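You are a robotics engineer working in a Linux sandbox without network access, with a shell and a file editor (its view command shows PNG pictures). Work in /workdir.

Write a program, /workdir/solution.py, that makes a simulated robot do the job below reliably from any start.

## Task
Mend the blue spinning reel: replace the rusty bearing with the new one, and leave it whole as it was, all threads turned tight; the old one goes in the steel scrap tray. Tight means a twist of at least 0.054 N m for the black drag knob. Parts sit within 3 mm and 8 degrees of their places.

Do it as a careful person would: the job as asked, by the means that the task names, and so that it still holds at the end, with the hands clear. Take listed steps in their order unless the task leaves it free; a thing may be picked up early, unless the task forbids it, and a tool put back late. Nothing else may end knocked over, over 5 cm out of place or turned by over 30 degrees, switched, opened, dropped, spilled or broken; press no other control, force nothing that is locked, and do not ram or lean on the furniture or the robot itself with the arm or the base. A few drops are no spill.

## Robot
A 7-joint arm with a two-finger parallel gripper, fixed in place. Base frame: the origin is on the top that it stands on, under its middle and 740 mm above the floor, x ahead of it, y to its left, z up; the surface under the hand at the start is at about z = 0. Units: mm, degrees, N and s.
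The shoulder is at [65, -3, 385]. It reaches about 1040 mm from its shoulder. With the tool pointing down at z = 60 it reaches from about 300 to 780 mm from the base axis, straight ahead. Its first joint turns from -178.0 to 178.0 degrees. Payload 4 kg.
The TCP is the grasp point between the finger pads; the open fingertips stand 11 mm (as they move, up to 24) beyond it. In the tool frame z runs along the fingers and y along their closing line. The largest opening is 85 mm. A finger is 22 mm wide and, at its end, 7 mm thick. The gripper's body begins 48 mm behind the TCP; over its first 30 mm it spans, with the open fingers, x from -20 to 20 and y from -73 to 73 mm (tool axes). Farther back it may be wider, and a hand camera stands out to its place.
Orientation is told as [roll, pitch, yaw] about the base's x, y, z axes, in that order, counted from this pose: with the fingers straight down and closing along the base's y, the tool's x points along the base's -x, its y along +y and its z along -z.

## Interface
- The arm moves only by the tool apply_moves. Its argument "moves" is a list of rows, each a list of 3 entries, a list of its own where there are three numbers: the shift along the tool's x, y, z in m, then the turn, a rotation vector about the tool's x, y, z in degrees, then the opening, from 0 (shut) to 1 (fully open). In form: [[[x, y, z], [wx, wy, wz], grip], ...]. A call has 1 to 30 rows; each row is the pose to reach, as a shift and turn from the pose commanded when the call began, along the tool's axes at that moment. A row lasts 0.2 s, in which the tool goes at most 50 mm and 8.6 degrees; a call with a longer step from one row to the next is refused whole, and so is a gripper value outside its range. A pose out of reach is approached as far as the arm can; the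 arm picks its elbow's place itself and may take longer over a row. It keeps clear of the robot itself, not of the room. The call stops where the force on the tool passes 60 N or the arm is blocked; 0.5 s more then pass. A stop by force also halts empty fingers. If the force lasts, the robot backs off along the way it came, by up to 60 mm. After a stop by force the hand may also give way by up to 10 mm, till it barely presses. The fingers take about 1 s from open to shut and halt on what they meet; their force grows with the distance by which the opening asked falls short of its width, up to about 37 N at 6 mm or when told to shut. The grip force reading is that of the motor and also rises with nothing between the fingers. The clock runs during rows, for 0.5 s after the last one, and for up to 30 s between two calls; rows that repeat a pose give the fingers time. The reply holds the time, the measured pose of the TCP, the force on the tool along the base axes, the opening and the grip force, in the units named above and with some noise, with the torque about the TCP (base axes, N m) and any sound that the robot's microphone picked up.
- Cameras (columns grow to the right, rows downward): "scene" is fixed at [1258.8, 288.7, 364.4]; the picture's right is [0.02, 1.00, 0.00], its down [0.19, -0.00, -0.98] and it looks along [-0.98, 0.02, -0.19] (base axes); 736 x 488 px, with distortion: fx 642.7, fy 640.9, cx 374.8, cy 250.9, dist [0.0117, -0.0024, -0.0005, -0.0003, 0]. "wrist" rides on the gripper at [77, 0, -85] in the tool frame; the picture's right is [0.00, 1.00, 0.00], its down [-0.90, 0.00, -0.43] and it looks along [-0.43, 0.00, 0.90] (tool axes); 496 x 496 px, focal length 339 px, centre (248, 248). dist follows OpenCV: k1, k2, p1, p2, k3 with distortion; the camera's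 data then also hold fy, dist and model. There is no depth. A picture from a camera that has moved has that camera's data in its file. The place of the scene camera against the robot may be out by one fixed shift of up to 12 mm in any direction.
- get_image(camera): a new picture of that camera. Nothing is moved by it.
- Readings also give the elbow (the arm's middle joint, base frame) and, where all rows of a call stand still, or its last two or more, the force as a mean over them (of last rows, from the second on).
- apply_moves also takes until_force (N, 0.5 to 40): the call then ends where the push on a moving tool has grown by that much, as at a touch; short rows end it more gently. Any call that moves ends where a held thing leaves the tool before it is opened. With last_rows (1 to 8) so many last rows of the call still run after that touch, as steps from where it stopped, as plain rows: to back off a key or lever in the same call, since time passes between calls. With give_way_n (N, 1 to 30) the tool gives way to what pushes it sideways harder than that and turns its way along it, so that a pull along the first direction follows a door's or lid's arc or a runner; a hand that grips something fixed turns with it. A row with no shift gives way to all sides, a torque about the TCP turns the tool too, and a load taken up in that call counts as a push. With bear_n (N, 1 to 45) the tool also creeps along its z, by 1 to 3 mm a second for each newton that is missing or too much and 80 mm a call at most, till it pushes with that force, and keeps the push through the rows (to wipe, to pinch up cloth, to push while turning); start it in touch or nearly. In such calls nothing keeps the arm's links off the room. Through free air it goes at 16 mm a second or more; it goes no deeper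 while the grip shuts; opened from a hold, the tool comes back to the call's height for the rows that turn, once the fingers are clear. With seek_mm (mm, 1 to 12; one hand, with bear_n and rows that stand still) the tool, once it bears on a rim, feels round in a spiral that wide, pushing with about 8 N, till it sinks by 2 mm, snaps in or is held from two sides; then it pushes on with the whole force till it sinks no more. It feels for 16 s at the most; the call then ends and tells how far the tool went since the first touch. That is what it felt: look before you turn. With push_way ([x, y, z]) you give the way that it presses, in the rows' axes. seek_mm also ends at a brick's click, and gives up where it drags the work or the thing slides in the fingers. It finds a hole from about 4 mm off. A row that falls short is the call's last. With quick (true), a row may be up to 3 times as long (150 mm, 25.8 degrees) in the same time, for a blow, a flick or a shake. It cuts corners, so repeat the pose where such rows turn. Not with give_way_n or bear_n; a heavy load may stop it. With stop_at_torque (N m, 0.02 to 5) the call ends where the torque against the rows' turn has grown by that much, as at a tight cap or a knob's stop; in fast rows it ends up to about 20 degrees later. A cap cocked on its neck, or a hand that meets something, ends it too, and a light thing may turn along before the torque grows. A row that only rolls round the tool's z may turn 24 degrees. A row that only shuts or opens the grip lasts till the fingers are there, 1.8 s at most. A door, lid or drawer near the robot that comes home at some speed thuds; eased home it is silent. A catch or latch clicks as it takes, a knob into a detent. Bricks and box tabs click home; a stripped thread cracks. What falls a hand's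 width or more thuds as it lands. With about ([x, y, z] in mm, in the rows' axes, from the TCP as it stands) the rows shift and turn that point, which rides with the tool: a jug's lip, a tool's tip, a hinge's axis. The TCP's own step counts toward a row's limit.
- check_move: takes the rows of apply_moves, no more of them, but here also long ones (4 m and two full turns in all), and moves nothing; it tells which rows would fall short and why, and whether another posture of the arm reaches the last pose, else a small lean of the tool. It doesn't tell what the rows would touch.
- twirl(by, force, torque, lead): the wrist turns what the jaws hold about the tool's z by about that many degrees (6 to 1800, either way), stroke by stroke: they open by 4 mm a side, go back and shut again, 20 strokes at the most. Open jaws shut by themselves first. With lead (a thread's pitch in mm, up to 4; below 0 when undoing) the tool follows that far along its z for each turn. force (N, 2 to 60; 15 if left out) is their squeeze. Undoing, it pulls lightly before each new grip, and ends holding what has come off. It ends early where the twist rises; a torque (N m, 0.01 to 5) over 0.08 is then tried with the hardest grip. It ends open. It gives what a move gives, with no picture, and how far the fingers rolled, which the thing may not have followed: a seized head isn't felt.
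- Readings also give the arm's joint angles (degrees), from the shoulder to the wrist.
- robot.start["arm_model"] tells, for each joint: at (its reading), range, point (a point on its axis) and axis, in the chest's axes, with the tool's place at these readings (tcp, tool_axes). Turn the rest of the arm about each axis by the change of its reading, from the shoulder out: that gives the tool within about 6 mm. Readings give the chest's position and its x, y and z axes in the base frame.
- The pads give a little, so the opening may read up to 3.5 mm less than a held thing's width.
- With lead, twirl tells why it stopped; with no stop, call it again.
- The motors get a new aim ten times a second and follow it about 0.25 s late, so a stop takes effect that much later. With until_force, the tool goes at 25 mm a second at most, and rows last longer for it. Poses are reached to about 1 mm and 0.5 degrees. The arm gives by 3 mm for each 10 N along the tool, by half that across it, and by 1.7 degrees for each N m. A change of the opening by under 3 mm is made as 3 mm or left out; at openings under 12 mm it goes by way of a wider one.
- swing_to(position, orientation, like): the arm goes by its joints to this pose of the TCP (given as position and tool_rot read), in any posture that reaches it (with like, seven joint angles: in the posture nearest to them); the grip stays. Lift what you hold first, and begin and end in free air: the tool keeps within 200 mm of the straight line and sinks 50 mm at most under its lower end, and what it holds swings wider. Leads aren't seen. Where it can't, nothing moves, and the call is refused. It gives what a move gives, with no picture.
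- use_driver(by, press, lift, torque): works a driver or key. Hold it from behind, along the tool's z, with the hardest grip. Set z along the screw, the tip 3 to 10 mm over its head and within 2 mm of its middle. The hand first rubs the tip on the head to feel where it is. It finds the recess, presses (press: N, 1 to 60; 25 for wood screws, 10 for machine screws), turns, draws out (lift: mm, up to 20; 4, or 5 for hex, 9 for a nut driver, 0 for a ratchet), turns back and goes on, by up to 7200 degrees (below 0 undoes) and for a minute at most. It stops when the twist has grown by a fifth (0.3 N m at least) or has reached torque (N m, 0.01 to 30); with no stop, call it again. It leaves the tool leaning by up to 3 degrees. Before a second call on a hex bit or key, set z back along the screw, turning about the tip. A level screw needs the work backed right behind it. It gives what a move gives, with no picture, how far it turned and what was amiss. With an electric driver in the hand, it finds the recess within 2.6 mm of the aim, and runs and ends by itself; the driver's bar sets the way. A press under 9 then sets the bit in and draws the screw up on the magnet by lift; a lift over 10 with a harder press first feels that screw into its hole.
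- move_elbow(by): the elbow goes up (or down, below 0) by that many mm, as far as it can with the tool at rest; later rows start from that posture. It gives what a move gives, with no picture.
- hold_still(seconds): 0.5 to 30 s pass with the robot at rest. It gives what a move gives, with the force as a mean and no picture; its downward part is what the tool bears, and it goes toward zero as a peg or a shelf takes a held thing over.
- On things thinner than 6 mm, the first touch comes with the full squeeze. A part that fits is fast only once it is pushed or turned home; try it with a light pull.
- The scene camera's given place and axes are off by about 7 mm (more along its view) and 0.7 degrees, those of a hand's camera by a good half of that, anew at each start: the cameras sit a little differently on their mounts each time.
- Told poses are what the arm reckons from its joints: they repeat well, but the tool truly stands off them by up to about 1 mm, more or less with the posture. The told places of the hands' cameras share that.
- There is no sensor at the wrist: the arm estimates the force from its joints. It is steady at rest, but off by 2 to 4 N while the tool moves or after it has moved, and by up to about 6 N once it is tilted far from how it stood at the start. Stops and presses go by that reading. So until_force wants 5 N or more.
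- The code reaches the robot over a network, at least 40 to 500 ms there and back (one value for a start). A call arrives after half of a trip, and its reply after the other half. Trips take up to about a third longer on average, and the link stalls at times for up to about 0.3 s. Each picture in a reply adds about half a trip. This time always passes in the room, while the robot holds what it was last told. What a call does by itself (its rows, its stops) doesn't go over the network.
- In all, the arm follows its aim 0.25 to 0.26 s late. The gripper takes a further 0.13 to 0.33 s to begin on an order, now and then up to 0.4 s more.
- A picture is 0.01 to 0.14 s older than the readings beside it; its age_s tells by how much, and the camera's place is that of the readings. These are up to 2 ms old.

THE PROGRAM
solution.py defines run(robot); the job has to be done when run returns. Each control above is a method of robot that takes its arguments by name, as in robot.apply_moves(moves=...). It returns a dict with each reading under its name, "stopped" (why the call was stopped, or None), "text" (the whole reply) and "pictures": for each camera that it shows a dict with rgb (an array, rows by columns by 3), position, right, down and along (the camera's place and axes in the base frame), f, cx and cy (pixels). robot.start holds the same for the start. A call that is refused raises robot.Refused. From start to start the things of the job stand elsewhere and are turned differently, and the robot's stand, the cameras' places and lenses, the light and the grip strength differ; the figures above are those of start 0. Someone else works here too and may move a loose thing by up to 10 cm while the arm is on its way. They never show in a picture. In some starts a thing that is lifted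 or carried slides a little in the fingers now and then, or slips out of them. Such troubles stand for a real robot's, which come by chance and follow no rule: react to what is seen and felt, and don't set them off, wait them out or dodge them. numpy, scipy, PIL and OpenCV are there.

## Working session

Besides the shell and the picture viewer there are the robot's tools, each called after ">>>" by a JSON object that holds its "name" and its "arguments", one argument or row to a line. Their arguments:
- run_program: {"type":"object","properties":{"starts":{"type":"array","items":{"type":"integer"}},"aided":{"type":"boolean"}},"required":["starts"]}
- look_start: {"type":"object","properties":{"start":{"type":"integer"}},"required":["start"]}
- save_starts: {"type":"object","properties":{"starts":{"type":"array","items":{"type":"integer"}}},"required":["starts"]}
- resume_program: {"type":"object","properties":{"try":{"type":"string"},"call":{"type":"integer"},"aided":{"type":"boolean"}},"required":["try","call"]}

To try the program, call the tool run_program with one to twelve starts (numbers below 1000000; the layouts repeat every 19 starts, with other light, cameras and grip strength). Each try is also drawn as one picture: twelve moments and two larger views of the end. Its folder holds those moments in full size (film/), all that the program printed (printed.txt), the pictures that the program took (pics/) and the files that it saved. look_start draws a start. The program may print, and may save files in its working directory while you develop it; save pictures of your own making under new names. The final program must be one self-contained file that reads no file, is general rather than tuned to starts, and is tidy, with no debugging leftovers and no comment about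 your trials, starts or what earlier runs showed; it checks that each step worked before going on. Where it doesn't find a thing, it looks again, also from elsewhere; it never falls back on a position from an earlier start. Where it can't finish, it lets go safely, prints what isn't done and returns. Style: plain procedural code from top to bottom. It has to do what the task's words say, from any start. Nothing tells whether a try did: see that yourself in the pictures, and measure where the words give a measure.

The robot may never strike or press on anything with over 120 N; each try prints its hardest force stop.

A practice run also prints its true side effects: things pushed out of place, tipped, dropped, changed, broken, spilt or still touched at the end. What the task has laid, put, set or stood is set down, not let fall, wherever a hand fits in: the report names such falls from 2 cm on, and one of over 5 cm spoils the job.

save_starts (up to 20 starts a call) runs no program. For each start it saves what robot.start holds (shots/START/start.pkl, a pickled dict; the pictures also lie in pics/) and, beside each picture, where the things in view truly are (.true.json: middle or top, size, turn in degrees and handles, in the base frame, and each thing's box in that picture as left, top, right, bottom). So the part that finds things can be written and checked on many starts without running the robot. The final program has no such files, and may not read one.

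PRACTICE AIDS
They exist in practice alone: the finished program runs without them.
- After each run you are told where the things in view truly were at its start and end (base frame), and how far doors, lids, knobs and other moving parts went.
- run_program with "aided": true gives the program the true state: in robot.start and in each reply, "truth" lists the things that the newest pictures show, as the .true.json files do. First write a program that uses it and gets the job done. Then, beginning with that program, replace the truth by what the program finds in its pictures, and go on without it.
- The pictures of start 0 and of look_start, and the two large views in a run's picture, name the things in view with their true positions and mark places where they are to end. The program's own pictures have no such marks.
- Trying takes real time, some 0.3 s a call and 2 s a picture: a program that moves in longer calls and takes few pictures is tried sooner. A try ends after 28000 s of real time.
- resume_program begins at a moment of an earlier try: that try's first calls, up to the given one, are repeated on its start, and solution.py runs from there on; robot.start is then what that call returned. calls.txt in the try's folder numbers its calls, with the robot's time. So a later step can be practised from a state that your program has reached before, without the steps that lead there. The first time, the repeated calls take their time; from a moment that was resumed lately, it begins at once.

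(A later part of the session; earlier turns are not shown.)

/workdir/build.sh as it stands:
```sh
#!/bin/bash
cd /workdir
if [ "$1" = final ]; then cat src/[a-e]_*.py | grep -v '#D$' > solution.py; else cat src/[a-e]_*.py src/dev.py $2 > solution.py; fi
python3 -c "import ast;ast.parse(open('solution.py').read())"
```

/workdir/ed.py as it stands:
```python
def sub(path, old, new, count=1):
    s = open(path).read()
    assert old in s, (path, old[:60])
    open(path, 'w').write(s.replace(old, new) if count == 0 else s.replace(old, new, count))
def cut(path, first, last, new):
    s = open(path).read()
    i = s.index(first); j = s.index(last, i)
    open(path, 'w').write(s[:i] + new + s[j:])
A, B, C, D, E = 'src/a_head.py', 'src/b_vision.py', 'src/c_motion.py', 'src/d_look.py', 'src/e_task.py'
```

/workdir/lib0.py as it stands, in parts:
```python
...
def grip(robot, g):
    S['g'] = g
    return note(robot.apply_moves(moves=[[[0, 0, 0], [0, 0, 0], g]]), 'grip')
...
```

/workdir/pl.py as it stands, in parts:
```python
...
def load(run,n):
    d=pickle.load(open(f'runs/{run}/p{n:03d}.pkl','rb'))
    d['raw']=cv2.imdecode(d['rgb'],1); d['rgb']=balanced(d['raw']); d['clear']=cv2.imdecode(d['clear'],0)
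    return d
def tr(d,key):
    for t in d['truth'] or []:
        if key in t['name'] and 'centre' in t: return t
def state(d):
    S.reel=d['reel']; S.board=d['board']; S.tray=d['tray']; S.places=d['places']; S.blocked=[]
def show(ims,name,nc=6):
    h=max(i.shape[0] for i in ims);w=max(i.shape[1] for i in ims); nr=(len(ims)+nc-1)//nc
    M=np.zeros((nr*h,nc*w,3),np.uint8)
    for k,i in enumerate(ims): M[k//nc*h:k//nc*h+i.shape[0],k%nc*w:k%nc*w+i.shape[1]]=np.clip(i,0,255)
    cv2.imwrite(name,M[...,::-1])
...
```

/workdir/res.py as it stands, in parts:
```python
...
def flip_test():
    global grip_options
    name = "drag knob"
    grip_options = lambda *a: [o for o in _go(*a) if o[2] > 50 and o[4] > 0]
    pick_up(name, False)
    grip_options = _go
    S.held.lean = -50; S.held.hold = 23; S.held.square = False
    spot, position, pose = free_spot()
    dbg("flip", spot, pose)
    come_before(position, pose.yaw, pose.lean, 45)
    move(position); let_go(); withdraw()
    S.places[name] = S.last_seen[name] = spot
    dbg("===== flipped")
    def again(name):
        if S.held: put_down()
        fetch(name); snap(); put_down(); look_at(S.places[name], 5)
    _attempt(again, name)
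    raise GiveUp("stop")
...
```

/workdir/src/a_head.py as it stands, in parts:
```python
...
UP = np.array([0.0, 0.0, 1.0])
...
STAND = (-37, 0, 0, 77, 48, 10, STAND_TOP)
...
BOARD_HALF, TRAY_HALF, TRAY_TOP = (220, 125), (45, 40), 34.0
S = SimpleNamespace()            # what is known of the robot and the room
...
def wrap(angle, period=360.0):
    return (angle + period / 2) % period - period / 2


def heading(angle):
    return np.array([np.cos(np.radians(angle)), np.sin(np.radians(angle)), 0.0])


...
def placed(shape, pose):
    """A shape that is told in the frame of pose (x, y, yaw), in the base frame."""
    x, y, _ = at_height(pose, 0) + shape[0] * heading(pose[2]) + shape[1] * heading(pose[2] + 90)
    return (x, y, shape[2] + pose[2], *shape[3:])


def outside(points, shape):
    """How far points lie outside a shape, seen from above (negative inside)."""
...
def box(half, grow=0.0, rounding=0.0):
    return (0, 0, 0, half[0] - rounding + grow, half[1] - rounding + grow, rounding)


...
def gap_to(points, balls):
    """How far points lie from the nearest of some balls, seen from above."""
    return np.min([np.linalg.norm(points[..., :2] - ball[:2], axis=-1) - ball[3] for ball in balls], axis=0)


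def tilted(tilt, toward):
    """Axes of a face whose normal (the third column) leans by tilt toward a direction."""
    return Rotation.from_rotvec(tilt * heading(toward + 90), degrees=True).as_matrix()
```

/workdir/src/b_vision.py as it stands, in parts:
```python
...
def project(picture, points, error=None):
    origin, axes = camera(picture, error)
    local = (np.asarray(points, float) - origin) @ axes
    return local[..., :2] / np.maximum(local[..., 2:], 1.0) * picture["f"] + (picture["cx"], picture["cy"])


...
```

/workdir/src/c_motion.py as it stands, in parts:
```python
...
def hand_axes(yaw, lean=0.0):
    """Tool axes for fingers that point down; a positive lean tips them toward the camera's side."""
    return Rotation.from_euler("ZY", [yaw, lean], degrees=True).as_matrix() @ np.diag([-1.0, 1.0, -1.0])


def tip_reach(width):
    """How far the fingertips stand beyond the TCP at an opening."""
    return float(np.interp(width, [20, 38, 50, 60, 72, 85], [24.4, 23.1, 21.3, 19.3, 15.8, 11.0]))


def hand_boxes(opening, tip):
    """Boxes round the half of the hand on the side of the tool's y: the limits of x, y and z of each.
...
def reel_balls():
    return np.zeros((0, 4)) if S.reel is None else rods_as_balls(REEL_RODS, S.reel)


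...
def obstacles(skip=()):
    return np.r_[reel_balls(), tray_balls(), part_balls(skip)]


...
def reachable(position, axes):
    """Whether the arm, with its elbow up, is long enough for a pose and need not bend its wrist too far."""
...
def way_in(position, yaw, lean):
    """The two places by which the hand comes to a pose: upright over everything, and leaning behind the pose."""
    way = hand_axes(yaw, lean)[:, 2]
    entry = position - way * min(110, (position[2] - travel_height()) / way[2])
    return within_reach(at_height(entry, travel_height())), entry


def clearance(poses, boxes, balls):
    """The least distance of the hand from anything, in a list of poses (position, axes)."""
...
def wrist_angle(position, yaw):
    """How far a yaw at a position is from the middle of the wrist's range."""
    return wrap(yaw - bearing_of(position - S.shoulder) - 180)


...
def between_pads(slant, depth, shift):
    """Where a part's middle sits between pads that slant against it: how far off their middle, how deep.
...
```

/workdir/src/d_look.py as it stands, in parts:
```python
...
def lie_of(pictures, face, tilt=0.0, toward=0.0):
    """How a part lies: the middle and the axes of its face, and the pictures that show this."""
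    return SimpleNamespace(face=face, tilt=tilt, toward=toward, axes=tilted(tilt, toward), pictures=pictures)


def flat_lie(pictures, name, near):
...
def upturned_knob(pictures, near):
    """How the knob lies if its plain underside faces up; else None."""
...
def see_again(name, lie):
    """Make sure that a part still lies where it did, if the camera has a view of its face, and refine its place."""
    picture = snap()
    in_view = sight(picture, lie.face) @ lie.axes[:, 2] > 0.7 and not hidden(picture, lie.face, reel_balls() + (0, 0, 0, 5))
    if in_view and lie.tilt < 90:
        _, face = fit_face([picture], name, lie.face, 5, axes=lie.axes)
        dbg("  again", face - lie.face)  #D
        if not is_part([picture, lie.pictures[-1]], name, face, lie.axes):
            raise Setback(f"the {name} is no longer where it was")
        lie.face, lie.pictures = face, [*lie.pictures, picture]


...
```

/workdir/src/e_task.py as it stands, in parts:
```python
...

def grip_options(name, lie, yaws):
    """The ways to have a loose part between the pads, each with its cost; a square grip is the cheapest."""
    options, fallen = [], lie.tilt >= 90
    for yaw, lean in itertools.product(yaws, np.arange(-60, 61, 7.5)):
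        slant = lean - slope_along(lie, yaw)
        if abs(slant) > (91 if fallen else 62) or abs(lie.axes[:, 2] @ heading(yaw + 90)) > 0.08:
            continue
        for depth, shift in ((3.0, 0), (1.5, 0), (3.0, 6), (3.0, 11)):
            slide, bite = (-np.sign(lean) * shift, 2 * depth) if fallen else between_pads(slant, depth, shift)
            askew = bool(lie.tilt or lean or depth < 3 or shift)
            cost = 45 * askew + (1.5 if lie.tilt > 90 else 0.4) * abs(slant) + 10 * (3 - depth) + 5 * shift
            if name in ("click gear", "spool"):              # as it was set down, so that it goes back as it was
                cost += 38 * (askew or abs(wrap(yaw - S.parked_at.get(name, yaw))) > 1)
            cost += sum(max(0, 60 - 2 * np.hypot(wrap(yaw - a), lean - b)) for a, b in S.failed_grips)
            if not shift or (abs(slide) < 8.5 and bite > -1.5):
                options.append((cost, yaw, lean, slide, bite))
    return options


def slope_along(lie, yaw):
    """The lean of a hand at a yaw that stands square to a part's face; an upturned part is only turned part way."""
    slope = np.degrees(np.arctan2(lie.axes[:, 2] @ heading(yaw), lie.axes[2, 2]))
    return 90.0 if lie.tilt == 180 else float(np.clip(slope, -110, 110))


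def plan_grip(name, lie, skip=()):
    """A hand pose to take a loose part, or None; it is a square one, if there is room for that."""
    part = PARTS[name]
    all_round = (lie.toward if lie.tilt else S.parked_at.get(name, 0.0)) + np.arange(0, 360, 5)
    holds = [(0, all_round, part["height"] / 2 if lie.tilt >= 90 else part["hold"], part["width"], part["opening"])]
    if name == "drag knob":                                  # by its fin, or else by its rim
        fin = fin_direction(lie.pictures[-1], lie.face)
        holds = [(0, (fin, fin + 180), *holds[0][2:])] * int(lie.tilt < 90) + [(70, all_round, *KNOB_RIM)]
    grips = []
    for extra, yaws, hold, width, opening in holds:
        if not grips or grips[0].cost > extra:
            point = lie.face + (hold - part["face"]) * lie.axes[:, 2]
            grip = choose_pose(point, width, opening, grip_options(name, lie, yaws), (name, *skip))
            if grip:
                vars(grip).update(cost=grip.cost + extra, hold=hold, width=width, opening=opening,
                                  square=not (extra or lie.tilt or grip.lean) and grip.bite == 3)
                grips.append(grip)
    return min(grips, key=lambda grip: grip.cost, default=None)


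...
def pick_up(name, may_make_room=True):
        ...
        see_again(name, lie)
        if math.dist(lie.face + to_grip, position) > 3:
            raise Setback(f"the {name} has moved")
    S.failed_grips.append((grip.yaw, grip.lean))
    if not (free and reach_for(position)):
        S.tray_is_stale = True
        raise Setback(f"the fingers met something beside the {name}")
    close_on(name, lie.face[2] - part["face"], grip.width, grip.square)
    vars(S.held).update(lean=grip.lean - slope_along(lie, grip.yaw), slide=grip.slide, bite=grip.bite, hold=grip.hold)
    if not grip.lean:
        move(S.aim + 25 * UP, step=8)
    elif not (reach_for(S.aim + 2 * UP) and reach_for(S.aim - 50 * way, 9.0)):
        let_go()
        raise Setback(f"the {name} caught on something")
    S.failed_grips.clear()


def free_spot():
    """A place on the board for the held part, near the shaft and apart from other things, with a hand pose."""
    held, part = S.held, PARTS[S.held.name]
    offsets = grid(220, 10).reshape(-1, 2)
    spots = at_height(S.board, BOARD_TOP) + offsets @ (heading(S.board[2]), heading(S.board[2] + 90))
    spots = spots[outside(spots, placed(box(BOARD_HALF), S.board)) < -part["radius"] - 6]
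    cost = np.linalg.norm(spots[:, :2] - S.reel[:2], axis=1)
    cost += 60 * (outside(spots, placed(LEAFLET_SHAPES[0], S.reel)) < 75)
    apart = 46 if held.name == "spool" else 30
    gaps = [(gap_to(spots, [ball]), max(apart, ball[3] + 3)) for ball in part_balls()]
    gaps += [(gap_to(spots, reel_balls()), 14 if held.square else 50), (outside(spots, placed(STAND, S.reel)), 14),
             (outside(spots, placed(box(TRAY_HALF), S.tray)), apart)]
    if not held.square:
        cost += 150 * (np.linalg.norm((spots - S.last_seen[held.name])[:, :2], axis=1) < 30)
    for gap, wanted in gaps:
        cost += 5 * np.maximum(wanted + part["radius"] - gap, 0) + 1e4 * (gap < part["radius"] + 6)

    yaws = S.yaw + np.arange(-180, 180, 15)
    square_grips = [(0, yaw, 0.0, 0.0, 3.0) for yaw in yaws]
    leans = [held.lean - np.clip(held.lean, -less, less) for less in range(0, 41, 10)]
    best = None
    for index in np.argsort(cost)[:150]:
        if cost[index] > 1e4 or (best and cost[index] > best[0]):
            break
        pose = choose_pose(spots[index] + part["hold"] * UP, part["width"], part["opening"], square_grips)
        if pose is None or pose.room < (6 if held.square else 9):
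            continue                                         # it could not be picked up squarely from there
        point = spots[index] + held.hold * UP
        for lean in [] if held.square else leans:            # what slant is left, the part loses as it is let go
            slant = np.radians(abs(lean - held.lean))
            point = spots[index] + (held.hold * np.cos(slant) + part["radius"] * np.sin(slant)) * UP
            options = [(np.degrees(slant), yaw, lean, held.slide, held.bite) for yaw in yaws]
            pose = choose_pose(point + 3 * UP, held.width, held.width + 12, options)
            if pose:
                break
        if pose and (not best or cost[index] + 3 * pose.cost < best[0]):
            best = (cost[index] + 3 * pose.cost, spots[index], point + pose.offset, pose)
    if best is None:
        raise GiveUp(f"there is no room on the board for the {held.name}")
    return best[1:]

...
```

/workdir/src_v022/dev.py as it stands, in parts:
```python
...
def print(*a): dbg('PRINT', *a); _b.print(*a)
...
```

>>> {"name": "resume_program", "arguments": {
  "try": "022_start57",
  "call": 150,
  "aided": true
}}

```text
start 57: the program ran to its end; ended at 539 s after 122 calls; force stops 0; side effects: none; picture: runs/032_start57/film.png
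truly, at the start (base frame, mm): new bearing middle [489.0, 397.0, 18.0], turned 172.0 degrees; spool with green line middle [407.0, 315.0, 148.0], turned 45.0 degrees; black drag knob middle [407.0, 315.0, 177.0], turned 45.0 degrees; scrap top [573.0, 435.0, 18.0], turned -73.0 degrees; spinning reel leaflet middle [137.0, 423.0, 133.0], turned 40.0 degrees; blue spinning reel middle [368.0, 305.0, 94.0], turned 45.0 degrees
truly, at the end (base frame, mm): new bearing middle [490.0, 398.0, 18.0], turned 172.0 degrees; brass click gear middle [384.0, 174.0, 18.0], turned 30.0 degrees; spool with green line middle [519.0, 280.0, 38.0], turned 30.0 degrees; black drag knob middle [430.0, 222.0, 22.0], turned -25.0 degrees; rusty bearing middle [574.0, 438.0, 22.0], turned 105.0 degrees; scrap top [574.0, 435.0, 18.0], turned -73.0 degrees; blue spinning reel middle [369.0, 305.0, 94.0], turned 45.0 degrees; reel service board middle [410.0, 297.0, 7.0], turned 45.0 degrees
there is no room to grip the drag knob; trying again
there is no room to grip the drag knob; trying again
there is no room to grip the drag knob; trying again
there is no room to grip the drag knob; trying again
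there is no room to grip the drag knob; trying again
there is no room to grip the drag knob; trying again
there is no room to grip the drag knob; trying again
Could not fit the new bearing: too many attempts failed.
Not done: fit the new bearing; fit the click gear; fit the spool; screw the drag knob tight.
```

```bash
cd /workdir && grep -v -E "^   \.|touch$" runs/032_start57/log.txt | sed -E 's/^(PIC [0-9]+).*(knob [^|]*).*/\1 \2/' | cut -c1-220 | sed -n 20,110p
```

```text
  is_part drag knob [448.77 210.25  19.  ] [0. 0. 1.] [0.61 0.6 ] [0.62 0.64]
flip [321.01 166.87  14.  ] offset=[  5.66 -21.13   6.59] yaw=105.00 lean=-50 slide=-9.01 bite=2.34 room=15.41 cost=7.20
===== flipped
PIC 5 knob [321, 147, 22] t180 y177 
  likely drag knob 0.78 [314.3  148.34  19.  ]
  likely drag knob 0.61 [323.51 256.02  19.  ]
  likely drag knob 0.61 [407.15 300.41  19.  ]
PIC 6 knob [321, 147, 22] t180 y177 
  flat drag knob 0.73 [319.73 148.67  33.  ]
  is_part drag knob [319.76 148.71  34.5 ] [0. 0. 1.] [0.44 0.24] [0.68 0.84]
PIC 7 knob [321, 147, 22] t180 y177 
PIC 8 knob [321, 147, 22] t180 y177 
  slanted knob's underside 0.98 [320.95 148.37  25.66] 6 18
grasp drag knob offset=[ 5.03 -1.54 19.62] yaw=343 lean=15.00 slide=-0.00 bite=3.00 room=16.12 cost=242.58 hold=4.50 width=35.00 opening=47.00 square=False
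PIC 9 knob [321, 147, 22] t180 y177 
PIC 10 knob [321, 147, 22] t180 y177 
spot drag knob [434.15 209.3   14.  ] offset=[  9.85 -10.56  14.44] yaw=493.00 lean=-45.00 slide=-0.00 bite=3.00 room=16.52 cost=38.40
PIC 11 knob [434, 210, 212] t165 y-31 
  taken 0 3054
PIC 12 knob [430, 222, 22] t142 y-25 
  likely drag knob 1.09 [431.35 225.99  19.  ]
  likely drag knob 0.61 [354.91 335.31  19.  ]
  likely drag knob 0.61 [321.4  307.25  19.  ]
PIC 13 knob [430, 222, 22] t142 y-25 
  flat drag knob 0.93 [431.37 225.75  21.  ]
  is_part drag knob [430.86 225.74  19.  ] [0. 0. 1.] [0.53 0.41] [0.95 0.85]
PIC 14 knob [430, 222, 22] t142 y-25 
PIC 15 knob [430, 222, 22] t142 y-25 
  slanted knob's underside 1.10 [431.7  227.22  26.47] 36 66
PRINT there is no room to grip the drag knob; trying again
PIC 16 knob [430, 222, 22] t142 y-25 
  likely drag knob 1.10 [432.01 225.28  19.  ]
  likely drag knob 0.62 [315.96 295.79  19.  ]
  likely drag knob 0.61 [352.99 330.23  19.  ]
PIC 17 knob [430, 222, 22] t142 y-25 
  flat drag knob 0.88 [431.96 225.89  19.  ]
  is_part drag knob [432.1  226.18  19.  ] [0. 0. 1.] [0.54 0.39] [0.95 0.69]
PIC 18 knob [430, 222, 22] t142 y-25 
PIC 19 knob [430, 222, 22] t142 y-25 
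  slanted knob's underside 1.02 [432.   227.15  26.29] 36 64
PRINT there is no room to grip the drag knob; trying again
PIC 20 knob [430, 222, 22] t142 y-25 
  likely drag knob 1.12 [432.02 225.17  19.  ]
  likely drag knob 0.61 [364.52 219.19  19.  ]
  likely drag knob 0.61 [391.96 299.43  19.  ]
PIC 21 knob [430, 222, 22] t142 y-25 
  flat drag knob 0.96 [431.21 225.15  27.  ]
  is_part drag knob [431.94 225.04  19.  ] [0. 0. 1.] [0.49 0.37] [0.98 0.93]
PIC 22 knob [430, 222, 22] t142 y-25 
PIC 23 knob [430, 222, 22] t142 y-25 
  slanted knob's underside 1.10 [431.9  227.25  26.4 ] 34 60
PRINT there is no room to grip the drag knob; trying again
PIC 24 knob [430, 222, 22] t142 y-25 
  likely drag knob 1.08 [431.58 225.3   19.  ]
  likely drag knob 0.68 [315.49 295.78  19.  ]
  likely drag knob 0.61 [352.43 330.19  19.  ]
PIC 25 knob [430, 222, 22] t142 y-25 
  flat drag knob 0.87 [431.65 225.78  19.  ]
  is_part drag knob [431.94 226.23  19.  ] [0. 0. 1.] [0.52 0.42] [0.95 0.65]
PIC 26 knob [430, 222, 22] t142 y-25 
PIC 27 knob [430, 222, 22] t142 y-25 
  slanted knob's underside 1.03 [431.74 227.17  26.22] 36 64
PRINT there is no room to grip the drag knob; trying again
PIC 28 knob [430, 222, 22] t142 y-25 
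  likely drag knob 1.13 [431.76 225.12  19.  ]
  likely drag knob 0.61 [364.18 219.06  19.  ]
  likely drag knob 0.61 [392.18 299.44  19.  ]
PIC 29 knob [430, 222, 22] t142 y-25 
  flat drag knob 0.95 [431.18 225.24  27.  ]
  is_part drag knob [432.53 225.02  19.  ] [0. 0. 1.] [0.46 0.37] [0.96 0.93]
PIC 30 knob [430, 222, 22] t142 y-25 
PIC 31 knob [430, 222, 22] t142 y-25 
  slanted knob's underside 1.04 [431.85 227.1   26.38] 34 60
PRINT there is no room to grip the drag knob; trying again
PIC 32 knob [430, 222, 22] t142 y-25 
  likely drag knob 1.07 [431.74 225.18  19.  ]
  likely drag knob 0.65 [315.58 295.47  19.  ]
  likely drag knob 0.61 [352.71 330.03  19.  ]
PIC 33 knob [430, 222, 22] t142 y-25 
  flat drag knob 0.86 [431.9  225.99  19.  ]
  is_part drag knob [432.05 226.12  19.  ] [0. 0. 1.] [0.51 0.4 ] [0.95 0.67]
PIC 34 knob [430, 222, 22] t142 y-25 
PIC 35 knob [430, 222, 22] t142 y-25 
  slanted knob's underside 1.00 [431.78 226.93  26.35] 36 64
PRINT there is no room to grip the drag knob; trying again
PIC 36 knob [430, 222, 22] t142 y-25 
  likely drag knob 1.12 [431.99 225.19  19.  ]
  likely drag knob 0.61 [364.28 219.49  19.  ]
  likely drag knob 0.61 [393.03 299.21  19.  ]
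PIC 37 knob [430, 222, 22] t142 y-25 
  flat drag knob 0.95 [431.78 224.82  23.  ]
```

```bash
cd /workdir && cat > t33.py <<'EOF'
exec(open('pl.py').read())
ps=[load('032_start57',n) for n in (12,13,14,15)]
state(ps[0]); S.links=np.array([420.787, 314.483, 309.601]); S.shoulder=np.array([60.1,0,384.7]); S.yaw=200; S.held=None; S.failed_grips=[]; S.parked_at={}
lie=upturned_knob(ps,np.array([431.35,226,19.]))
print(lie.face,lie.tilt,lie.toward)
point=lie.face-0.5*lie.axes[:,2]
opts=grip_options('drag knob',lie,lie.toward+np.arange(0,360,5))
tip=tip_reach(35); boxes,balls=hand_boxes(47,tip),obstacles(('drag knob',))
for cost,yaw,lean,slide,bite in sorted(opts)[::1]:
    if abs(wrap(yaw-lie.toward,180))>1: continue
    axes=hand_axes(yaw,lean); off=-axes@(slide,0,tip-bite)
    top,entry=way_in(point+off,yaw,lean)
    print(round(cost),yaw,lean,slide,bite,'wr',round(wrist_angle(point,yaw)),reachable(point+off,axes),reachable(entry,axes),round(clearance([(point+off,axes)],boxes,balls),1),round(clearance([(point+off,axes)],boxes,balls[:1]),1))
EOF
python3 t33.py
```

```text
[430.51 224.54  22.43] 144 246
120 246 60.0 -0.0 6.0 wr 35 True False -364.0 -364.0
120 426 -60.0 0.0 6.0 wr -145 True False -18514.0 -18514.0
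131 246 52.5 -0.0 6.0 wr 35 True False -362.3 -362.3
131 426 -52.5 0.0 6.0 wr -145 True False -18525.5 -18525.5
135 246 60.0 -0.0 3.0 wr 35 True False -360.3 -360.3
135 426 -60.0 0.0 3.0 wr -145 True False -18521.0 -18521.0
142 246 45.0 -0.0 6.0 wr 35 True False -342.7 -342.7
142 426 -45.0 0.0 6.0 wr -145 True False -342.7 -342.7
146 246 52.5 -0.0 3.0 wr 35 True False -341.6 -341.6
146 426 -52.5 0.0 3.0 wr -145 True False -18531.8 -18531.8
150 246 60.0 -6.0 6.0 wr 35 True False -63.2 -63.2
150 426 -60.0 6.0 6.0 wr -145 True False -18506.0 -18506.0
154 246 37.5 -0.0 6.0 wr 35 True False -340.5 -340.5
154 426 -37.5 0.0 6.0 wr -145 True False -340.5 -340.5
158 246 45.0 -0.0 3.0 wr 35 True False -339.6 -339.6
158 426 -45.0 0.0 3.0 wr -145 True False -339.6 -339.6
161 246 52.5 -6.0 6.0 wr 35 True False -46.2 -46.2
161 426 -52.5 6.0 6.0 wr -145 True False -141.0 -141.0
165 246 30.0 -0.0 6.0 wr 35 True False -338.4 -338.4
165 426 -30.0 0.0 6.0 wr -145 True False -338.4 -338.4
169 246 37.5 -0.0 3.0 wr 35 True False -337.9 -337.9
169 426 -37.5 0.0 3.0 wr -145 True False -337.9 -337.9
172 246 45.0 -6.0 6.0 wr 35 True False -47.9 -47.9
172 426 -45.0 6.0 6.0 wr -145 True False -47.9 -47.9
176 246 22.5 -0.0 6.0 wr 35 True True -336.5 -336.5
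176 426 -22.5 0.0 6.0 wr -145 True True -336.5 -336.5
180 246 30.0 -0.0 3.0 wr 35 True False -62.7 -62.7
180 426 -30.0 0.0 3.0 wr -145 True False -62.7 -62.7
184 246 37.5 -6.0 6.0 wr 35 True False -49.1 -49.1
184 426 -37.5 6.0 6.0 wr -145 True False -49.1 -49.1
191 246 22.5 -0.0 3.0 wr 35 True True -64.4 -64.4
191 426 -22.5 0.0 3.0 wr -145 True True -64.4 -64.4
195 246 30.0 -6.0 6.0 wr 35 True False -50.0 -50.0
195 426 -30.0 6.0 6.0 wr -145 True False -50.0 -50.0
206 246 22.5 -6.0 6.0 wr 35 True True -74.0 -74.0
206 426 -22.5 6.0 6.0 wr -145 True True -74.0 -74.0
```

```bash
cd /workdir && cat > fix.py <<'EOF'
from ed import *
sub(E, '''    gaps += [(gap_to(spots, reel_balls()), 14 if held.square else 50), (outside(spots, placed(STAND, S.reel)), 14),
             (outside(spots, placed(box(TRAY_HALF), S.tray)), apart)]
''', '''    gaps += [(gap_to(spots, reel_balls()), 14 if held.square else 50),
             (outside(spots, placed(STAND, S.reel)), 14 if abs(held.lean) < 45 else 32),
             (outside(spots, placed(box(TRAY_HALF), S.tray)), apart)]
''')
EOF
python3 fix.py; sed -i 's/S.held.lean = -50; S.held.hold = 23;/S.held.lean = -44; S.held.hold = 24;/' res.py; ./build.sh dev res.py
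```

```text
(no output)
```

>>> {"name": "resume_program", "arguments": {
  "try": "022_start57",
  "call": 150,
  "aided": true
}}

```text
start 57: the program ran to its end; ended at 928 s after 256 calls; force stops 0; side effects: none; picture: runs/033_start57/film.png
truly, at the start (base frame, mm): new bearing middle [489.0, 397.0, 18.0], turned 172.0 degrees; spool with green line middle [407.0, 315.0, 148.0], turned 45.0 degrees; black drag knob middle [407.0, 315.0, 177.0], turned 45.0 degrees; scrap top [573.0, 435.0, 18.0], turned -73.0 degrees; spinning reel leaflet middle [137.0, 423.0, 133.0], turned 40.0 degrees; blue spinning reel middle [368.0, 305.0, 94.0], turned 45.0 degrees
truly, at the end (base frame, mm): new bearing middle [490.0, 398.0, 18.0], turned 172.0 degrees; brass click gear middle [384.0, 174.0, 18.0], turned 30.0 degrees; spool with green line middle [519.0, 280.0, 38.0], turned 30.0 degrees; black drag knob middle [477.0, 187.0, 17.0], turned 50.0 degrees; rusty bearing middle [574.0, 438.0, 22.0], turned 105.0 degrees; scrap top [574.0, 435.0, 18.0], turned -73.0 degrees; blue spinning reel middle [369.0, 305.0, 94.0], turned 45.0 degrees; reel service board middle [410.0, 297.0, 7.0], turned 45.0 degrees
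there is no room to grip the drag knob; trying again
there is no room to grip the drag knob; trying again
there is no room to grip the drag knob; trying again
there is no room to grip the drag knob; trying again
there is no room to grip the drag knob; trying again
the drag knob slipped out of the fingers; trying again
there is no room to grip the drag knob; trying again
Could not fit the new bearing: too many attempts failed.
Not done: fit the new bearing; fit the click gear; fit the spool; screw the drag knob tight.
```

```bash
cd /workdir && grep -v -E "^   \.|touch$|likely" runs/033_start57/log.txt | sed -E 's/^(PIC [0-9]+).*(knob [^|]*).*/\1 \2/' | cut -c1-200 | sed -n 17,190p
```

```text
  is_part drag knob [448.76 210.25  19.  ] [0. 0. 1.] [0.64 0.61] [0.62 0.64]
flip [321.01 166.87  14.  ] offset=[  5.46 -20.37   8.87] yaw=105.00 lean=-44 slide=-9.01 bite=2.34 room=16.96 cost=7.20
===== flipped
PIC 5 knob [322, 146, 22] t180 y177 
PIC 6 knob [322, 146, 22] t180 y177 
  flat drag knob 0.73 [321.   146.82  35.  ]
  is_part drag knob [321.03 146.87  36.5 ] [0. 0. 1.] [0.45 0.22] [0.68 0.84]
PIC 7 knob [322, 146, 22] t180 y177 
PIC 8 knob [322, 146, 22] t180 y177 
  slanted knob's underside 0.99 [322.83 146.97  29.74] 6 358
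grasp drag knob offset=[  9.92 -12.7   12.37] yaw=668 lean=52.50 slide=-0.00 bite=3.00 room=15.66 cost=187.73 hold=4.50 width=35.00 opening=47.00 square=False
PIC 9 knob [322, 146, 22] t180 y177 
PIC 10 knob [322, 146, 22] t180 y177 
spot drag knob [434.15 209.3   14.  ] offset=[ 7.51 -5.66 18.07] yaw=143.00 lean=-27.50 slide=-0.00 bite=3.00 room=14.61 cost=17.39
PIC 11 knob [433, 210, 210] t128 y25 
  taken 0 3054
PIC 12 knob [419, 219, 22] t180 y31 
PIC 13 knob [419, 219, 22] t180 y31 
  flat drag knob 0.68 [417.2  218.22  39.  ]
  is_part drag knob [417.34 218.13  40.5 ] [0. 0. 1.] [0.41 0.22] [0.74 0.72]
PIC 14 knob [419, 219, 22] t180 y31 
PIC 15 knob [419, 219, 22] t180 y31 
  slanted knob's underside 0.89 [418.95 220.83  27.95] 10 -10
  slanted drag knob 0.86 [419.52 221.47  26.46] 26 82
  flat again 0.55
  is_part drag knob [419.52 221.47  26.46] [0.06 0.43 0.9 ] [0.49 0.68] [0.77 0.35]
PRINT there is no room to grip the drag knob; trying again
PIC 16 knob [419, 219, 22] t180 y31 
PIC 17 knob [419, 219, 22] t180 y31 
  flat drag knob 0.88 [417.58 221.16  33.  ]
  is_part drag knob [417.54 221.2   34.5 ] [0. 0. 1.] [0.43 0.71] [0.87 0.32]
PIC 18 knob [419, 219, 22] t180 y31 
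PIC 19 knob [419, 219, 22] t180 y31 
  slanted knob's underside 0.99 [418.62 220.48  26.52] 6 50
grasp drag knob offset=[ 9.19 -7.71 13.85] yaw=320 lean=60.00 slide=-6.00 bite=6.00 room=6.65 cost=216.18 hold=4.50 width=35.00 opening=47.00 square=False
PIC 20 knob [419, 219, 22] t180 y31 
PIC 21 knob [419, 219, 22] t180 y31 
spot drag knob [448.29 209.3   14.  ] offset=[ 6.86 -5.76 16.23] yaw=140.00 lean=-10.00 slide=-6.00 bite=6.00 room=14.78 cost=27.65
PIC 22 knob [443, 213, 215] t120 y-142 
  taken 0 3054
PIC 23 knob [436, 220, 22] t142 y-143 
PIC 24 knob [436, 220, 22] t142 y-143 
  flat drag knob 0.96 [435.09 223.77  25.  ]
  is_part drag knob [433.18 224.13  19.  ] [0. 0. 1.] [0.57 0.39] [0.92 0.84]
PIC 25 knob [436, 220, 22] t142 y-143 
PIC 26 knob [436, 220, 22] t142 y-143 
  slanted knob's underside 1.07 [434.54 224.37  24.66] 30 130
PRINT there is no room to grip the drag knob; trying again
PIC 27 knob [436, 220, 22] t142 y-143 
PIC 28 knob [436, 220, 22] t142 y-143 
  flat drag knob 0.92 [435.17 223.49  25.  ]
  is_part drag knob [434.73 224.68  19.  ] [0. 0. 1.] [0.57 0.33] [0.97 0.77]
PIC 29 knob [436, 220, 22] t142 y-143 
PIC 30 knob [436, 220, 22] t142 y-143 
  slanted knob's underside 1.12 [434.24 224.13  25.19] 30 130
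PRINT there is no room to grip the drag knob; trying again
PIC 31 knob [436, 220, 22] t142 y-143 
PIC 32 knob [436, 220, 22] t142 y-143 
  flat drag knob 1.00 [434.02 224.78  33.  ]
  is_part drag knob [433.99 224.81  34.5 ] [0. 0. 1.] [0.61 0.43] [0.95 0.86]
PIC 33 knob [436, 220, 22] t142 y-143 
PIC 34 knob [436, 220, 22] t142 y-143 
  slanted knob's underside 1.13 [434.13 225.16  25.24] 34 126
PRINT there is no room to grip the drag knob; trying again
PIC 35 knob [436, 220, 22] t142 y-143 
PIC 36 knob [436, 220, 22] t142 y-143 
  flat drag knob 0.90 [434.7  223.68  25.  ]
  is_part drag knob [434.63 224.83  19.  ] [0. 0. 1.] [0.59 0.31] [0.97 0.77]
PIC 37 knob [436, 220, 22] t142 y-143 
PIC 38 knob [436, 220, 22] t142 y-143 
  slanted knob's underside 1.12 [434.06 224.69  25.32] 34 126
PRINT there is no room to grip the drag knob; trying again
PIC 39 knob [436, 220, 22] t142 y-143 
PIC 40 knob [436, 220, 22] t142 y-143 
  flat drag knob 1.03 [433.92 224.71  33.  ]
  is_part drag knob [433.88 224.73  34.5 ] [0. 0. 1.] [0.64 0.43] [0.93 0.9 ]
PIC 41 knob [436, 220, 22] t142 y-143 
PIC 42 knob [436, 220, 22] t142 y-143 
  slanted knob's underside 1.14 [434.13 224.91  25.89] 34 126
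grasp drag knob offset=[ 7.05 -9.71 13.85] yaw=306 lean=60.00 slide=-6.00 bite=6.00 room=15.46 cost=229.03 hold=4.50 width=35.00 opening=47.00 square=False
PIC 43 knob [436, 220, 22] t142 y-143 
PIC 44 knob [436, 220, 22] t142 y-143 
spot drag knob [441.22 188.08  14.  ] offset=[11.5   1.21 14.23] yaw=186.00 lean=-20.00 slide=-6.00 bite=6.00 room=21.30 cost=34.80
PIC 45 knob [435, 188, 217] t82 y97 
  taken 0 2633
     >> stopped in row 2: the held thing left the tool; the commanded pose is now the measured one
PRINT the drag knob slipped out of the fingers; trying again
PIC 46 knob [477, 187, 17] t90 y50 
PIC 47 knob [477, 187, 17] t90 y50 
height on shaft drag knob [4.13 4.35 8.  ] 0.07 1.12
PIC 48 knob [477, 187, 17] t90 y50 
PIC 49 knob [477, 187, 17] t90 y50 
  flat drag knob 0.18 [290.35 360.26  39.  ]
  is_part drag knob [266.1  377.81   5.  ] [0. 0. 1.] [ 0.04 -0.07] [ 0.6  -0.06]
PIC 50 knob [477, 187, 17] t90 y50 
PIC 51 knob [477, 187, 17] t90 y50 
  slanted knob's underside 0.40 [289.38 355.63  37.53] 70 276
  slanted drag knob 0.60 [296.2  344.82  54.46] 74 358
  flat again 0.30
  is_part drag knob [296.2  344.82  54.46] [ 0.96 -0.03  0.28] [0.38 0.1 ] [0.84 0.54]
PIC 52 knob [477, 187, 17] t90 y50 
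  flat drag knob 0.41 [350.62 328.52  25.  ]
  is_part drag knob [349.46 329.35  19.  ] [0. 0. 1.] [0.2  0.06] [0.53 0.41]
PIC 53 knob [477, 187, 17] t90 y50 
PIC 54 knob [477, 187, 17] t90 y50 
  slanted knob's underside 0.45 [359.48 335.91  35.79] 44 130
  slanted drag knob 0.53 [362.33 337.93  39.65] 30 148
  flat again 0.19
PIC 55 knob [477, 187, 17] t90 y50 
  flat drag knob 0.28 [391.98 308.49   9.  ]
  is_part drag knob [401.59 300.88  37.  ] [0. 0. 1.] [0.12 0.03] [0.45 0.22]
PIC 56 knob [477, 187, 17] t90 y50 
PIC 57 knob [477, 187, 17] t90 y50 
  slanted knob's underside 0.37 [385.74 305.88  15.56] 10 230
  slanted drag knob 0.38 [395.52 309.04  21.29] 10 272
  flat again 0.35
PIC 58 knob [477, 187, 17] t90 y50 
PIC 59 knob [477, 187, 17] t90 y50 
  flat drag knob 0.26 [403.02 334.6   33.  ]
  is_part drag knob [407.68 331.65  37.  ] [0. 0. 1.] [0.15 0.  ] [0.43 0.39]
PIC 60 knob [477, 187, 17] t90 y50 
PIC 61 knob [477, 187, 17] t90 y50 
  slanted knob's underside 0.31 [394.85 338.47   9.15] 60 0
  slanted drag knob 0.41 [399.05 328.69  28.68] 14 178
  flat again 0.29
PIC 62 knob [477, 187, 17] t90 y50 
  flat drag knob 0.17 [358.41 439.79  11.  ]
  is_part drag knob [359.38 439.3   12.5 ] [0. 0. 1.] [0.12 0.08] [0.11 0.14]
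PIC 63 knob [477, 187, 17] t90 y50 
PIC 64 knob [477, 187, 17] t90 y50 
  slanted knob's underside 0.20 [365.32 437.18  30.89] 34 310
  slanted drag knob 0.22 [382.97 432.34  56.48] 34 316
  flat again 0.13
PIC 65 knob [477, 187, 17] t90 y50 
  flat drag knob 0.18 [593.75 467.17  45.  ]
  is_part drag knob [593.71 476.53  23.  ] [0. 0. 1.] [0.15 0.1 ] [0.15 0.14]
PIC 66 knob [477, 187, 17] t90 y50 
PIC 67 knob [477, 187, 17] t90 y50 
  slanted knob's underside 0.37 [599.72 470.46  37.67] 70 20
  slanted drag knob 0.56 [598.48 472.8   39.06] 66 22
  flat again 0.19
PIC 68 knob [477, 187, 17] t90 y50 
PIC 69 knob [477, 187, 17] t90 y50 
  flat drag knob 0.36 [386.75 330.77  23.  ]
  is_part drag knob [386.88 334.2   37.  ] [0. 0. 1.] [0.25 0.09] [0.43 0.4 ]
PIC 70 knob [477, 187, 17] t90 y50 
PIC 71 knob [477, 187, 17] t90 y50 
  slanted drag knob 0.49 [388.53 342.66  50.73] 66 80
  flat again 0.39
     >> out of reach, approached as far as the arm can: row 1
PIC 72 knob [477, 187, 17] t90 y50 
  flat drag knob 0.23 [401.71 486.52  -1.  ]
  is_part drag knob [402.63 486.71   5.  ] [0. 0. 1.] [0.15 0.14] [0.31 0.01]
PIC 73 knob [477, 187, 17] t90 y50 
PIC 74 knob [477, 187, 17] t90 y50 
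  slanted knob's underside 0.17 [401.83 481.56   7.13] 50 180
  slanted drag knob 0.25 [402.7  483.68   5.34] 24 148
  flat again 0.24
PIC 75 knob [477, 187, 17] t90 y50 
  flat drag knob 0.24 [555.04 487.31   7.  ]
  is_part drag knob [552.7  488.08   5.  ] [0. 0. 1.] [0.2  0.13] [0.22 0.26]
PIC 76 knob [477, 187, 17] t90 y50 
PIC 77 knob [477, 187, 17] t90 y50 
  slanted knob's underside 0.45 [557.47 481.09  12.03] 74 102
  slanted drag knob 0.53 [563.19 485.61  20.95] 74 106
  flat again 0.28
PIC 78 knob [477, 187, 17] t90 y50 
PIC 79 knob [477, 187, 17] t90 y50 
  flat drag knob 0.49 [480.07 186.03  13.  ]
  is_part drag knob [483.46 184.92   5.  ] [0. 0. 1.] [0.16 0.46] [0.25 0.35]
PIC 80 knob [477, 187, 17] t90 y50 
PIC 81 knob [477, 187, 17] t90 y50 
  slanted drag knob 0.82 [481.55 185.67  16.15] 74 140
  flat again 0.47
```

```bash
cd /workdir && grep -v -E "^   \.|touch$|likely" runs/033_start57/log.txt | sed -E 's/^(PIC [0-9]+).*(knob [^|]*).*/\1 \2/' | cut -c1-200 | tail -8; cat > t34.py <<'EOF'
exec(open('pl.py').read())
ims=[]
for n in (5,12,23,78,79,80,81):
    p=load('033_start57',n); c=np.array(tr(p,'knob')['centre'])
    u,v=project(p,c).astype(int); im=cv2.copyMakeBorder(p['rgb'],60,60,60,60,0)[v:v+120,u:u+120]; ims.append(cv2.resize(im,None,fx=2.5,fy=2.5,interpolation=cv2.INTER_CUBIC))
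show(ims,'m.png',4)
EOF
python3 t34.py
```

```text
PIC 81 knob [477, 187, 17] t90 y50 
  slanted drag knob 0.82 [481.55 185.67  16.15] 74 140
  flat again 0.47
  is_part drag knob [481.55 185.67  16.15] [-0.74  0.62  0.28] [0.65 0.49] [0.44 0.59]
PRINT there is no room to grip the drag knob; trying again
PRINT Could not fit the new bearing: too many attempts failed.
PRINT Not done: fit the new bearing; fit the click gear; fit the spool; screw the drag knob tight.
CPU 209.48 wall 934.83
```

View /workdir/m.png

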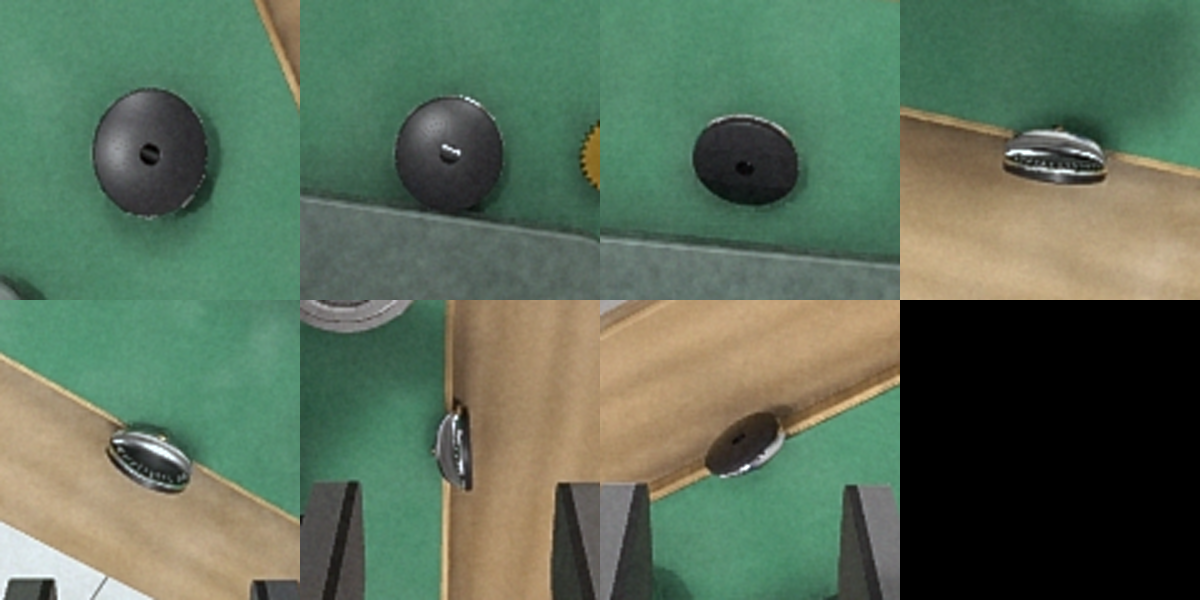

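```bash
cd /workdir && cat > fix.py <<'EOF'
from ed import *
cut(E, "def grip_options", "def plan_grip", '''def slant_to(lie, yaw, lean):
    """How far a hand leans from standing square to a part's face."""
    return wrap(lean - np.degrees(np.arctan2(lie.axes[:, 2] @ heading(yaw), lie.axes[2, 2])))


def grip_options(name, lie, yaws):
    """The ways to have a loose part between the pads, each with its cost; a square grip is the cheapest."""
    options = []
    for yaw, lean in itertools.product(yaws, np.arange(-60, 61, 7.5)):
        slant = slant_to(lie, yaw, lean)
        if (abs(slant) > 62 and not lie.fallen) or abs(lie.axes[:, 2] @ heading(yaw + 90)) > 0.08:
            continue
        for depth, shift in ((3.0, 0), (1.5, 0), (3.0, 6), (3.0, 11)):
            slide, bite = (-np.sign(lean) * shift, 2 * depth) if lie.fallen else between_pads(slant, depth, shift)
            askew = bool(lie.tilt or lean or depth < 3 or shift)
            cost = 45 * askew + 0.4 * abs(slant) + 2 * max(0, abs(slant) - 90) + 10 * (3 - depth) + 5 * shift
            if name in ("click gear", "spool"):              # as it was set down, so that it goes back as it was
                cost += 38 * (askew or abs(wrap(yaw - S.parked_at.get(name, yaw))) > 1)
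            cost += sum(max(0, 60 - 2 * np.hypot(wrap(yaw - a), lean - b)) for a, b in S.failed_grips)
            if not shift or (abs(slide) < 8.5 and bite > -1.5):
                options.append((cost, yaw, lean, slide, bite))
    return options


''')
sub(E, 'part["height"] / 2 if lie.tilt >= 90 else', 'part["height"] / 2 if lie.fallen else')
sub(E, '* int(lie.tilt < 90) +', '* (not lie.fallen) +')
sub(E, 'lean=grip.lean - slope_along(lie, grip.yaw),', 'lean=slant_to(lie, grip.yaw, grip.lean),')
sub(E, '''    leans = [held.lean - np.clip(held.lean, -less, less) for less in range(0, 41, 10)]
''', '''    leans = np.unique(np.round(np.clip(held.lean, -60, 60) * np.arange(3, 9) / 8))
''')
sub(E, '''        for lean in [] if held.square else leans:            # what slant is left, the part loses as it is let go
            slant = np.radians(abs(lean - held.lean))
            point = spots[index] + (held.hold * np.cos(slant) + part["radius"] * np.sin(slant)) * UP
''', '''        for lean in [] if held.square else leans:            # what slant is left, the part loses as it is let go
            slant = np.radians(abs(lean - held.lean))
            height = max(held.hold * np.cos(slant), (held.hold - part["height"]) * np.cos(slant))
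            point = spots[index] + (height + part["radius"] * np.sin(slant)) * UP
''')
sub(E, '''    leans = np.unique(np.round(np.clip(held.lean, -60, 60) * np.arange(3, 9) / 8))
''', '''    leans = np.sign(held.lean) * np.arange(min(abs(held.lean), 60), -0.1, -7.5)
''')
sub(D, '''    """How a part lies: the middle and the axes of its face, and the pictures that show this."""
    return SimpleNamespace(face=face, tilt=tilt, toward=toward, axes=tilted(tilt, toward), pictures=pictures)
''', '''    """How a part lies: the middle and the axes of its face, and the pictures that show this."""
    return SimpleNamespace(face=face, tilt=tilt, toward=toward, axes=tilted(tilt, toward), fallen=tilt > 70,
                           pictures=pictures)
''')
sub(D, "if in_view and lie.tilt < 90:", "if in_view and not lie.fallen:")
EOF
python3 fix.py; grep -n "slope_along\|tilt" src/e_task.py; cat > t33.py <<'EOF'
exec(open('pl.py').read())
import time
def tryit(run,ns,name,fn):
    ps=[load(run,n) for n in ns]
    state(ps[0]); S.links=np.array([420.787, 314.483, 309.601]); S.shoulder=np.array([60.1,0,384.7]); S.yaw=200; S.held=None; S.failed_grips=[]; S.parked_at={}
    lie=fn(ps); t=time.time()
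    g=plan_grip(name,lie); print(run,ns,lie.face,lie.tilt,lie.toward,g,round(time.time()-t,1))
    if g:
        S.places.pop(name,None); S.last_seen={name:lie.face}; S.yaw=g.yaw
        S.held=SimpleNamespace(name=name,width=g.width,square=False,lean=slant_to(lie,g.yaw,g.lean),slide=g.slide,bite=g.bite,hold=g.hold); t=time.time()
        r=free_spot(); print('   ',S.held.lean,r[0],r[2],round(time.time()-t,1))
k='drag knob'
tryit('032_start57',(5,6,7,8),k,lambda ps:upturned_knob(ps,np.array([314.3,148.3,19.])))
tryit('032_start57',(12,13,14,15),k,lambda ps:upturned_knob(ps,np.array([431.35,226,19.])))
tryit('033_start57',(16,17,18,19),k,lambda ps:upturned_knob(ps,np.array([417,221,19.])))
tryit('033_start57',(23,24,25,26),k,lambda ps:upturned_knob(ps,np.array([434,224,19.])))
tryit('033_start57',(78,79,80,81),k,lambda ps:lie_of(ps,np.array([481.55,185.67,16.15]),74,140))
tryit('030_start57',(5,6,7,8),k,lambda ps:upturned_knob(ps,np.array([316.8,149,19.])))
tryit('030_start57',(5,),'spool',lambda ps:lie_of(ps,np.array([470,230,16.5]),180,0))
tryit('030_start57',(5,),'spool',lambda ps:lie_of(ps,np.array([470,230,41.5]),90,0))
tryit('030_start57',(5,),'spool',lambda ps:lie_of(ps,np.array([470,250,41.5]),90,130))
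EOF
python3 t33.py
```

```text
55:            askew = bool(lie.tilt or lean or depth < 3 or shift)
68:    all_round = (lie.toward if lie.tilt else S.parked_at.get(name, 0.0)) + np.arange(0, 360, 5)
80:                                  square=not (extra or lie.tilt or grip.lean) and grip.bite == 3)
032_start57 (5, 6, 7, 8) [320.45 148.21  20.69] 180 198 namespace(offset=array([ 5.22, -0.64, 19.62]), yaw=np.int64(533), lean=np.float64(-15.0), slide=np.float64(0.0), bite=3.0, room=np.float64(15.03711737450422), cost=np.float64(347.08), hold=4.5, width=35.0, opening=47.0, square=False) 0.8
    165.0 [455.36 202.23  14.  ] namespace(offset=array([ 10.83, -13.86,  10.16]), yaw=np.int64(668), lean=np.float64(60.0), slide=np.float64(0.0), bite=3.0, room=np.float64(27.762342630644618), cost=np.float64(114.00000000000001)) 3.8
032_start57 (12, 13, 14, 15) [430.51 224.54  22.43] 144 246 None 0.1
033_start57 (16, 17, 18, 19) [418.57 220.24  22.78] 180 232 namespace(offset=array([ 8.77, -8.18, 13.85]), yaw=np.int64(317), lean=np.float64(60.0), slide=np.float64(-6.0), bite=6.0, room=np.float64(6.734383166869025), cost=np.float64(274.21123366626193), hold=4.5, width=35.0, opening=47.0, square=False) 0.4
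    -120.0 [455.36 202.23  14.  ] namespace(offset=array([ 12.72, -11.86,   5.78]), yaw=np.int64(137), lean=np.float64(-52.5), slide=np.float64(-6.0), bite=6.0, room=np.float64(22.825914863384547), cost=np.float64(74.7)) 5.3
033_start57 (23, 24, 25, 26) [436.22 222.37  20.93] 146 310 namespace(offset=array([ 3.02, -4.31, 19.62]), yaw=np.int64(485), lean=np.float64(-15.0), slide=np.float64(0.0), bite=3.0, room=np.float64(14.067451799602999), cost=np.float64(269.50796730140416), hold=4.5, width=35.0, opening=47.0, square=False) 0.1
    131.10119620858757 [441.22 188.08  14.  ] namespace(offset=array([ 13.48, -11.31,  10.16]), yaw=np.int64(320), lean=np.float64(60.0), slide=np.float64(0.0), bite=3.0, room=np.float64(25.88399392783453), cost=np.float64(77.70119620858756)) 3.8
033_start57 (78, 79, 80, 81) [481.55 185.67  16.15] 74 140 namespace(offset=array([ 4.03, -3.38, 19.62]), yaw=np.int64(140), lean=np.float64(-15.0), slide=np.float64(0.0), bite=3.0, room=np.float64(14.661872103666582), cost=np.float64(168.67625579266684), hold=4.5, width=35.0, opening=47.0, square=False) 0.0
    -89.0 [455.36 202.23  14.  ] namespace(offset=array([ 12.35, -10.36,  12.37]), yaw=np.int64(140), lean=np.float64(-52.5), slide=np.float64(0.0), bite=3.0, room=np.float64(20.71225326387492), cost=np.float64(36.5)) 2.9
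030_start57 (5, 6, 7, 8) [321.37 149.68  22.68] 164 356 namespace(offset=array([ 9.96, -1.58, 15.3 ]), yaw=np.int64(531), lean=np.float64(-52.5), slide=np.float64(6.0), bite=6.0, room=np.float64(12.701711725645785), cost=np.float64(238.49526111590865), hold=4.5, width=35.0, opening=47.0, square=False) 0.1
    111.55778523633342 [455.36 202.23  14.  ] namespace(offset=array([ 13.99, -11.33,   3.46]), yaw=np.int64(681), lean=np.float64(60.0), slide=np.float64(6.0), bite=6.0, room=np.float64(19.196772407387712), cost=np.float64(59.95778523633342)) 4.7
030_start57 (5,) [470.  230.   16.5] 180 0 namespace(offset=array([ -4.16, -11.43,   7.02]), yaw=np.int64(250), lean=np.float64(60.0), slide=np.float64(-0.0), bite=6.0, room=np.float64(16.389630942141167), cost=np.float64(193.0), hold=23.5, width=56.3, opening=72.0, square=False) 0.1
    -120.0 [540.21 301.22  14.  ] namespace(offset=array([  5.14, -11.02,   7.02]), yaw=np.int64(115), lean=np.float64(-60.0), slide=np.float64(-0.0), bite=6.0, room=50.0, cost=np.float64(65.39999999999999)) 1.3
030_start57 (5,) [470.  230.   41.5] 90 0 namespace(offset=array([ 8.55, -0.  , 11.14]), yaw=np.int64(180), lean=np.float64(-37.5), slide=np.float64(0.0), bite=6.0, room=np.float64(19.377360630075543), cost=np.float64(104.8), hold=23.5, width=56.3, opening=72.0, square=False) 0.0
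    52.5 [540.21 301.22  14.  ] namespace(offset=array([ -2.88, -10.76,   8.55]), yaw=np.int64(255), lean=np.float64(52.5), slide=np.float64(0.0), bite=6.0, room=np.float64(20.107903061387866), cost=np.float64(3.0)) 0.0
030_start57 (5,) [470.  250.   41.5] 90 130 namespace(offset=array([ 0.  ,  0.  , 14.04]), yaw=np.int64(130), lean=np.float64(0.0), slide=np.float64(-0.0), bite=6.0, room=np.float64(6.458797513337487), cost=np.float64(138.88240497332504), hold=23.5, width=56.3, opening=72.0, square=False) 0.0
    -90.0 [540.21 301.22  14.  ] namespace(offset=array([  5.14, -11.02,   7.02]), yaw=np.int64(115), lean=np.float64(-60.0), slide=np.float64(-0.0), bite=6.0, room=50.0, cost=np.float64(30.599999999999998)) 0.1
```

```bash
cd /workdir && python3 - <<'EOF'
s=open('res.py').read()
s=s.replace("S.held.lean = -44; S.held.hold = 24;","S.held.lean = -44; S.held.hold = 25;")
open('res.py','w').write(s)
EOF
./build.sh dev res.py; python3 lint.py | grep -v "unused local"
```

```text
unused []
S attrs not initialised ['__dict__', 'aim', 'aim_axes', 'axes', 'lean', 'position', 'reply', 'yaw']
long lines [1634, 1636, 1646, 1647, 1649, 1661, 1672, 1673, 1674]
```

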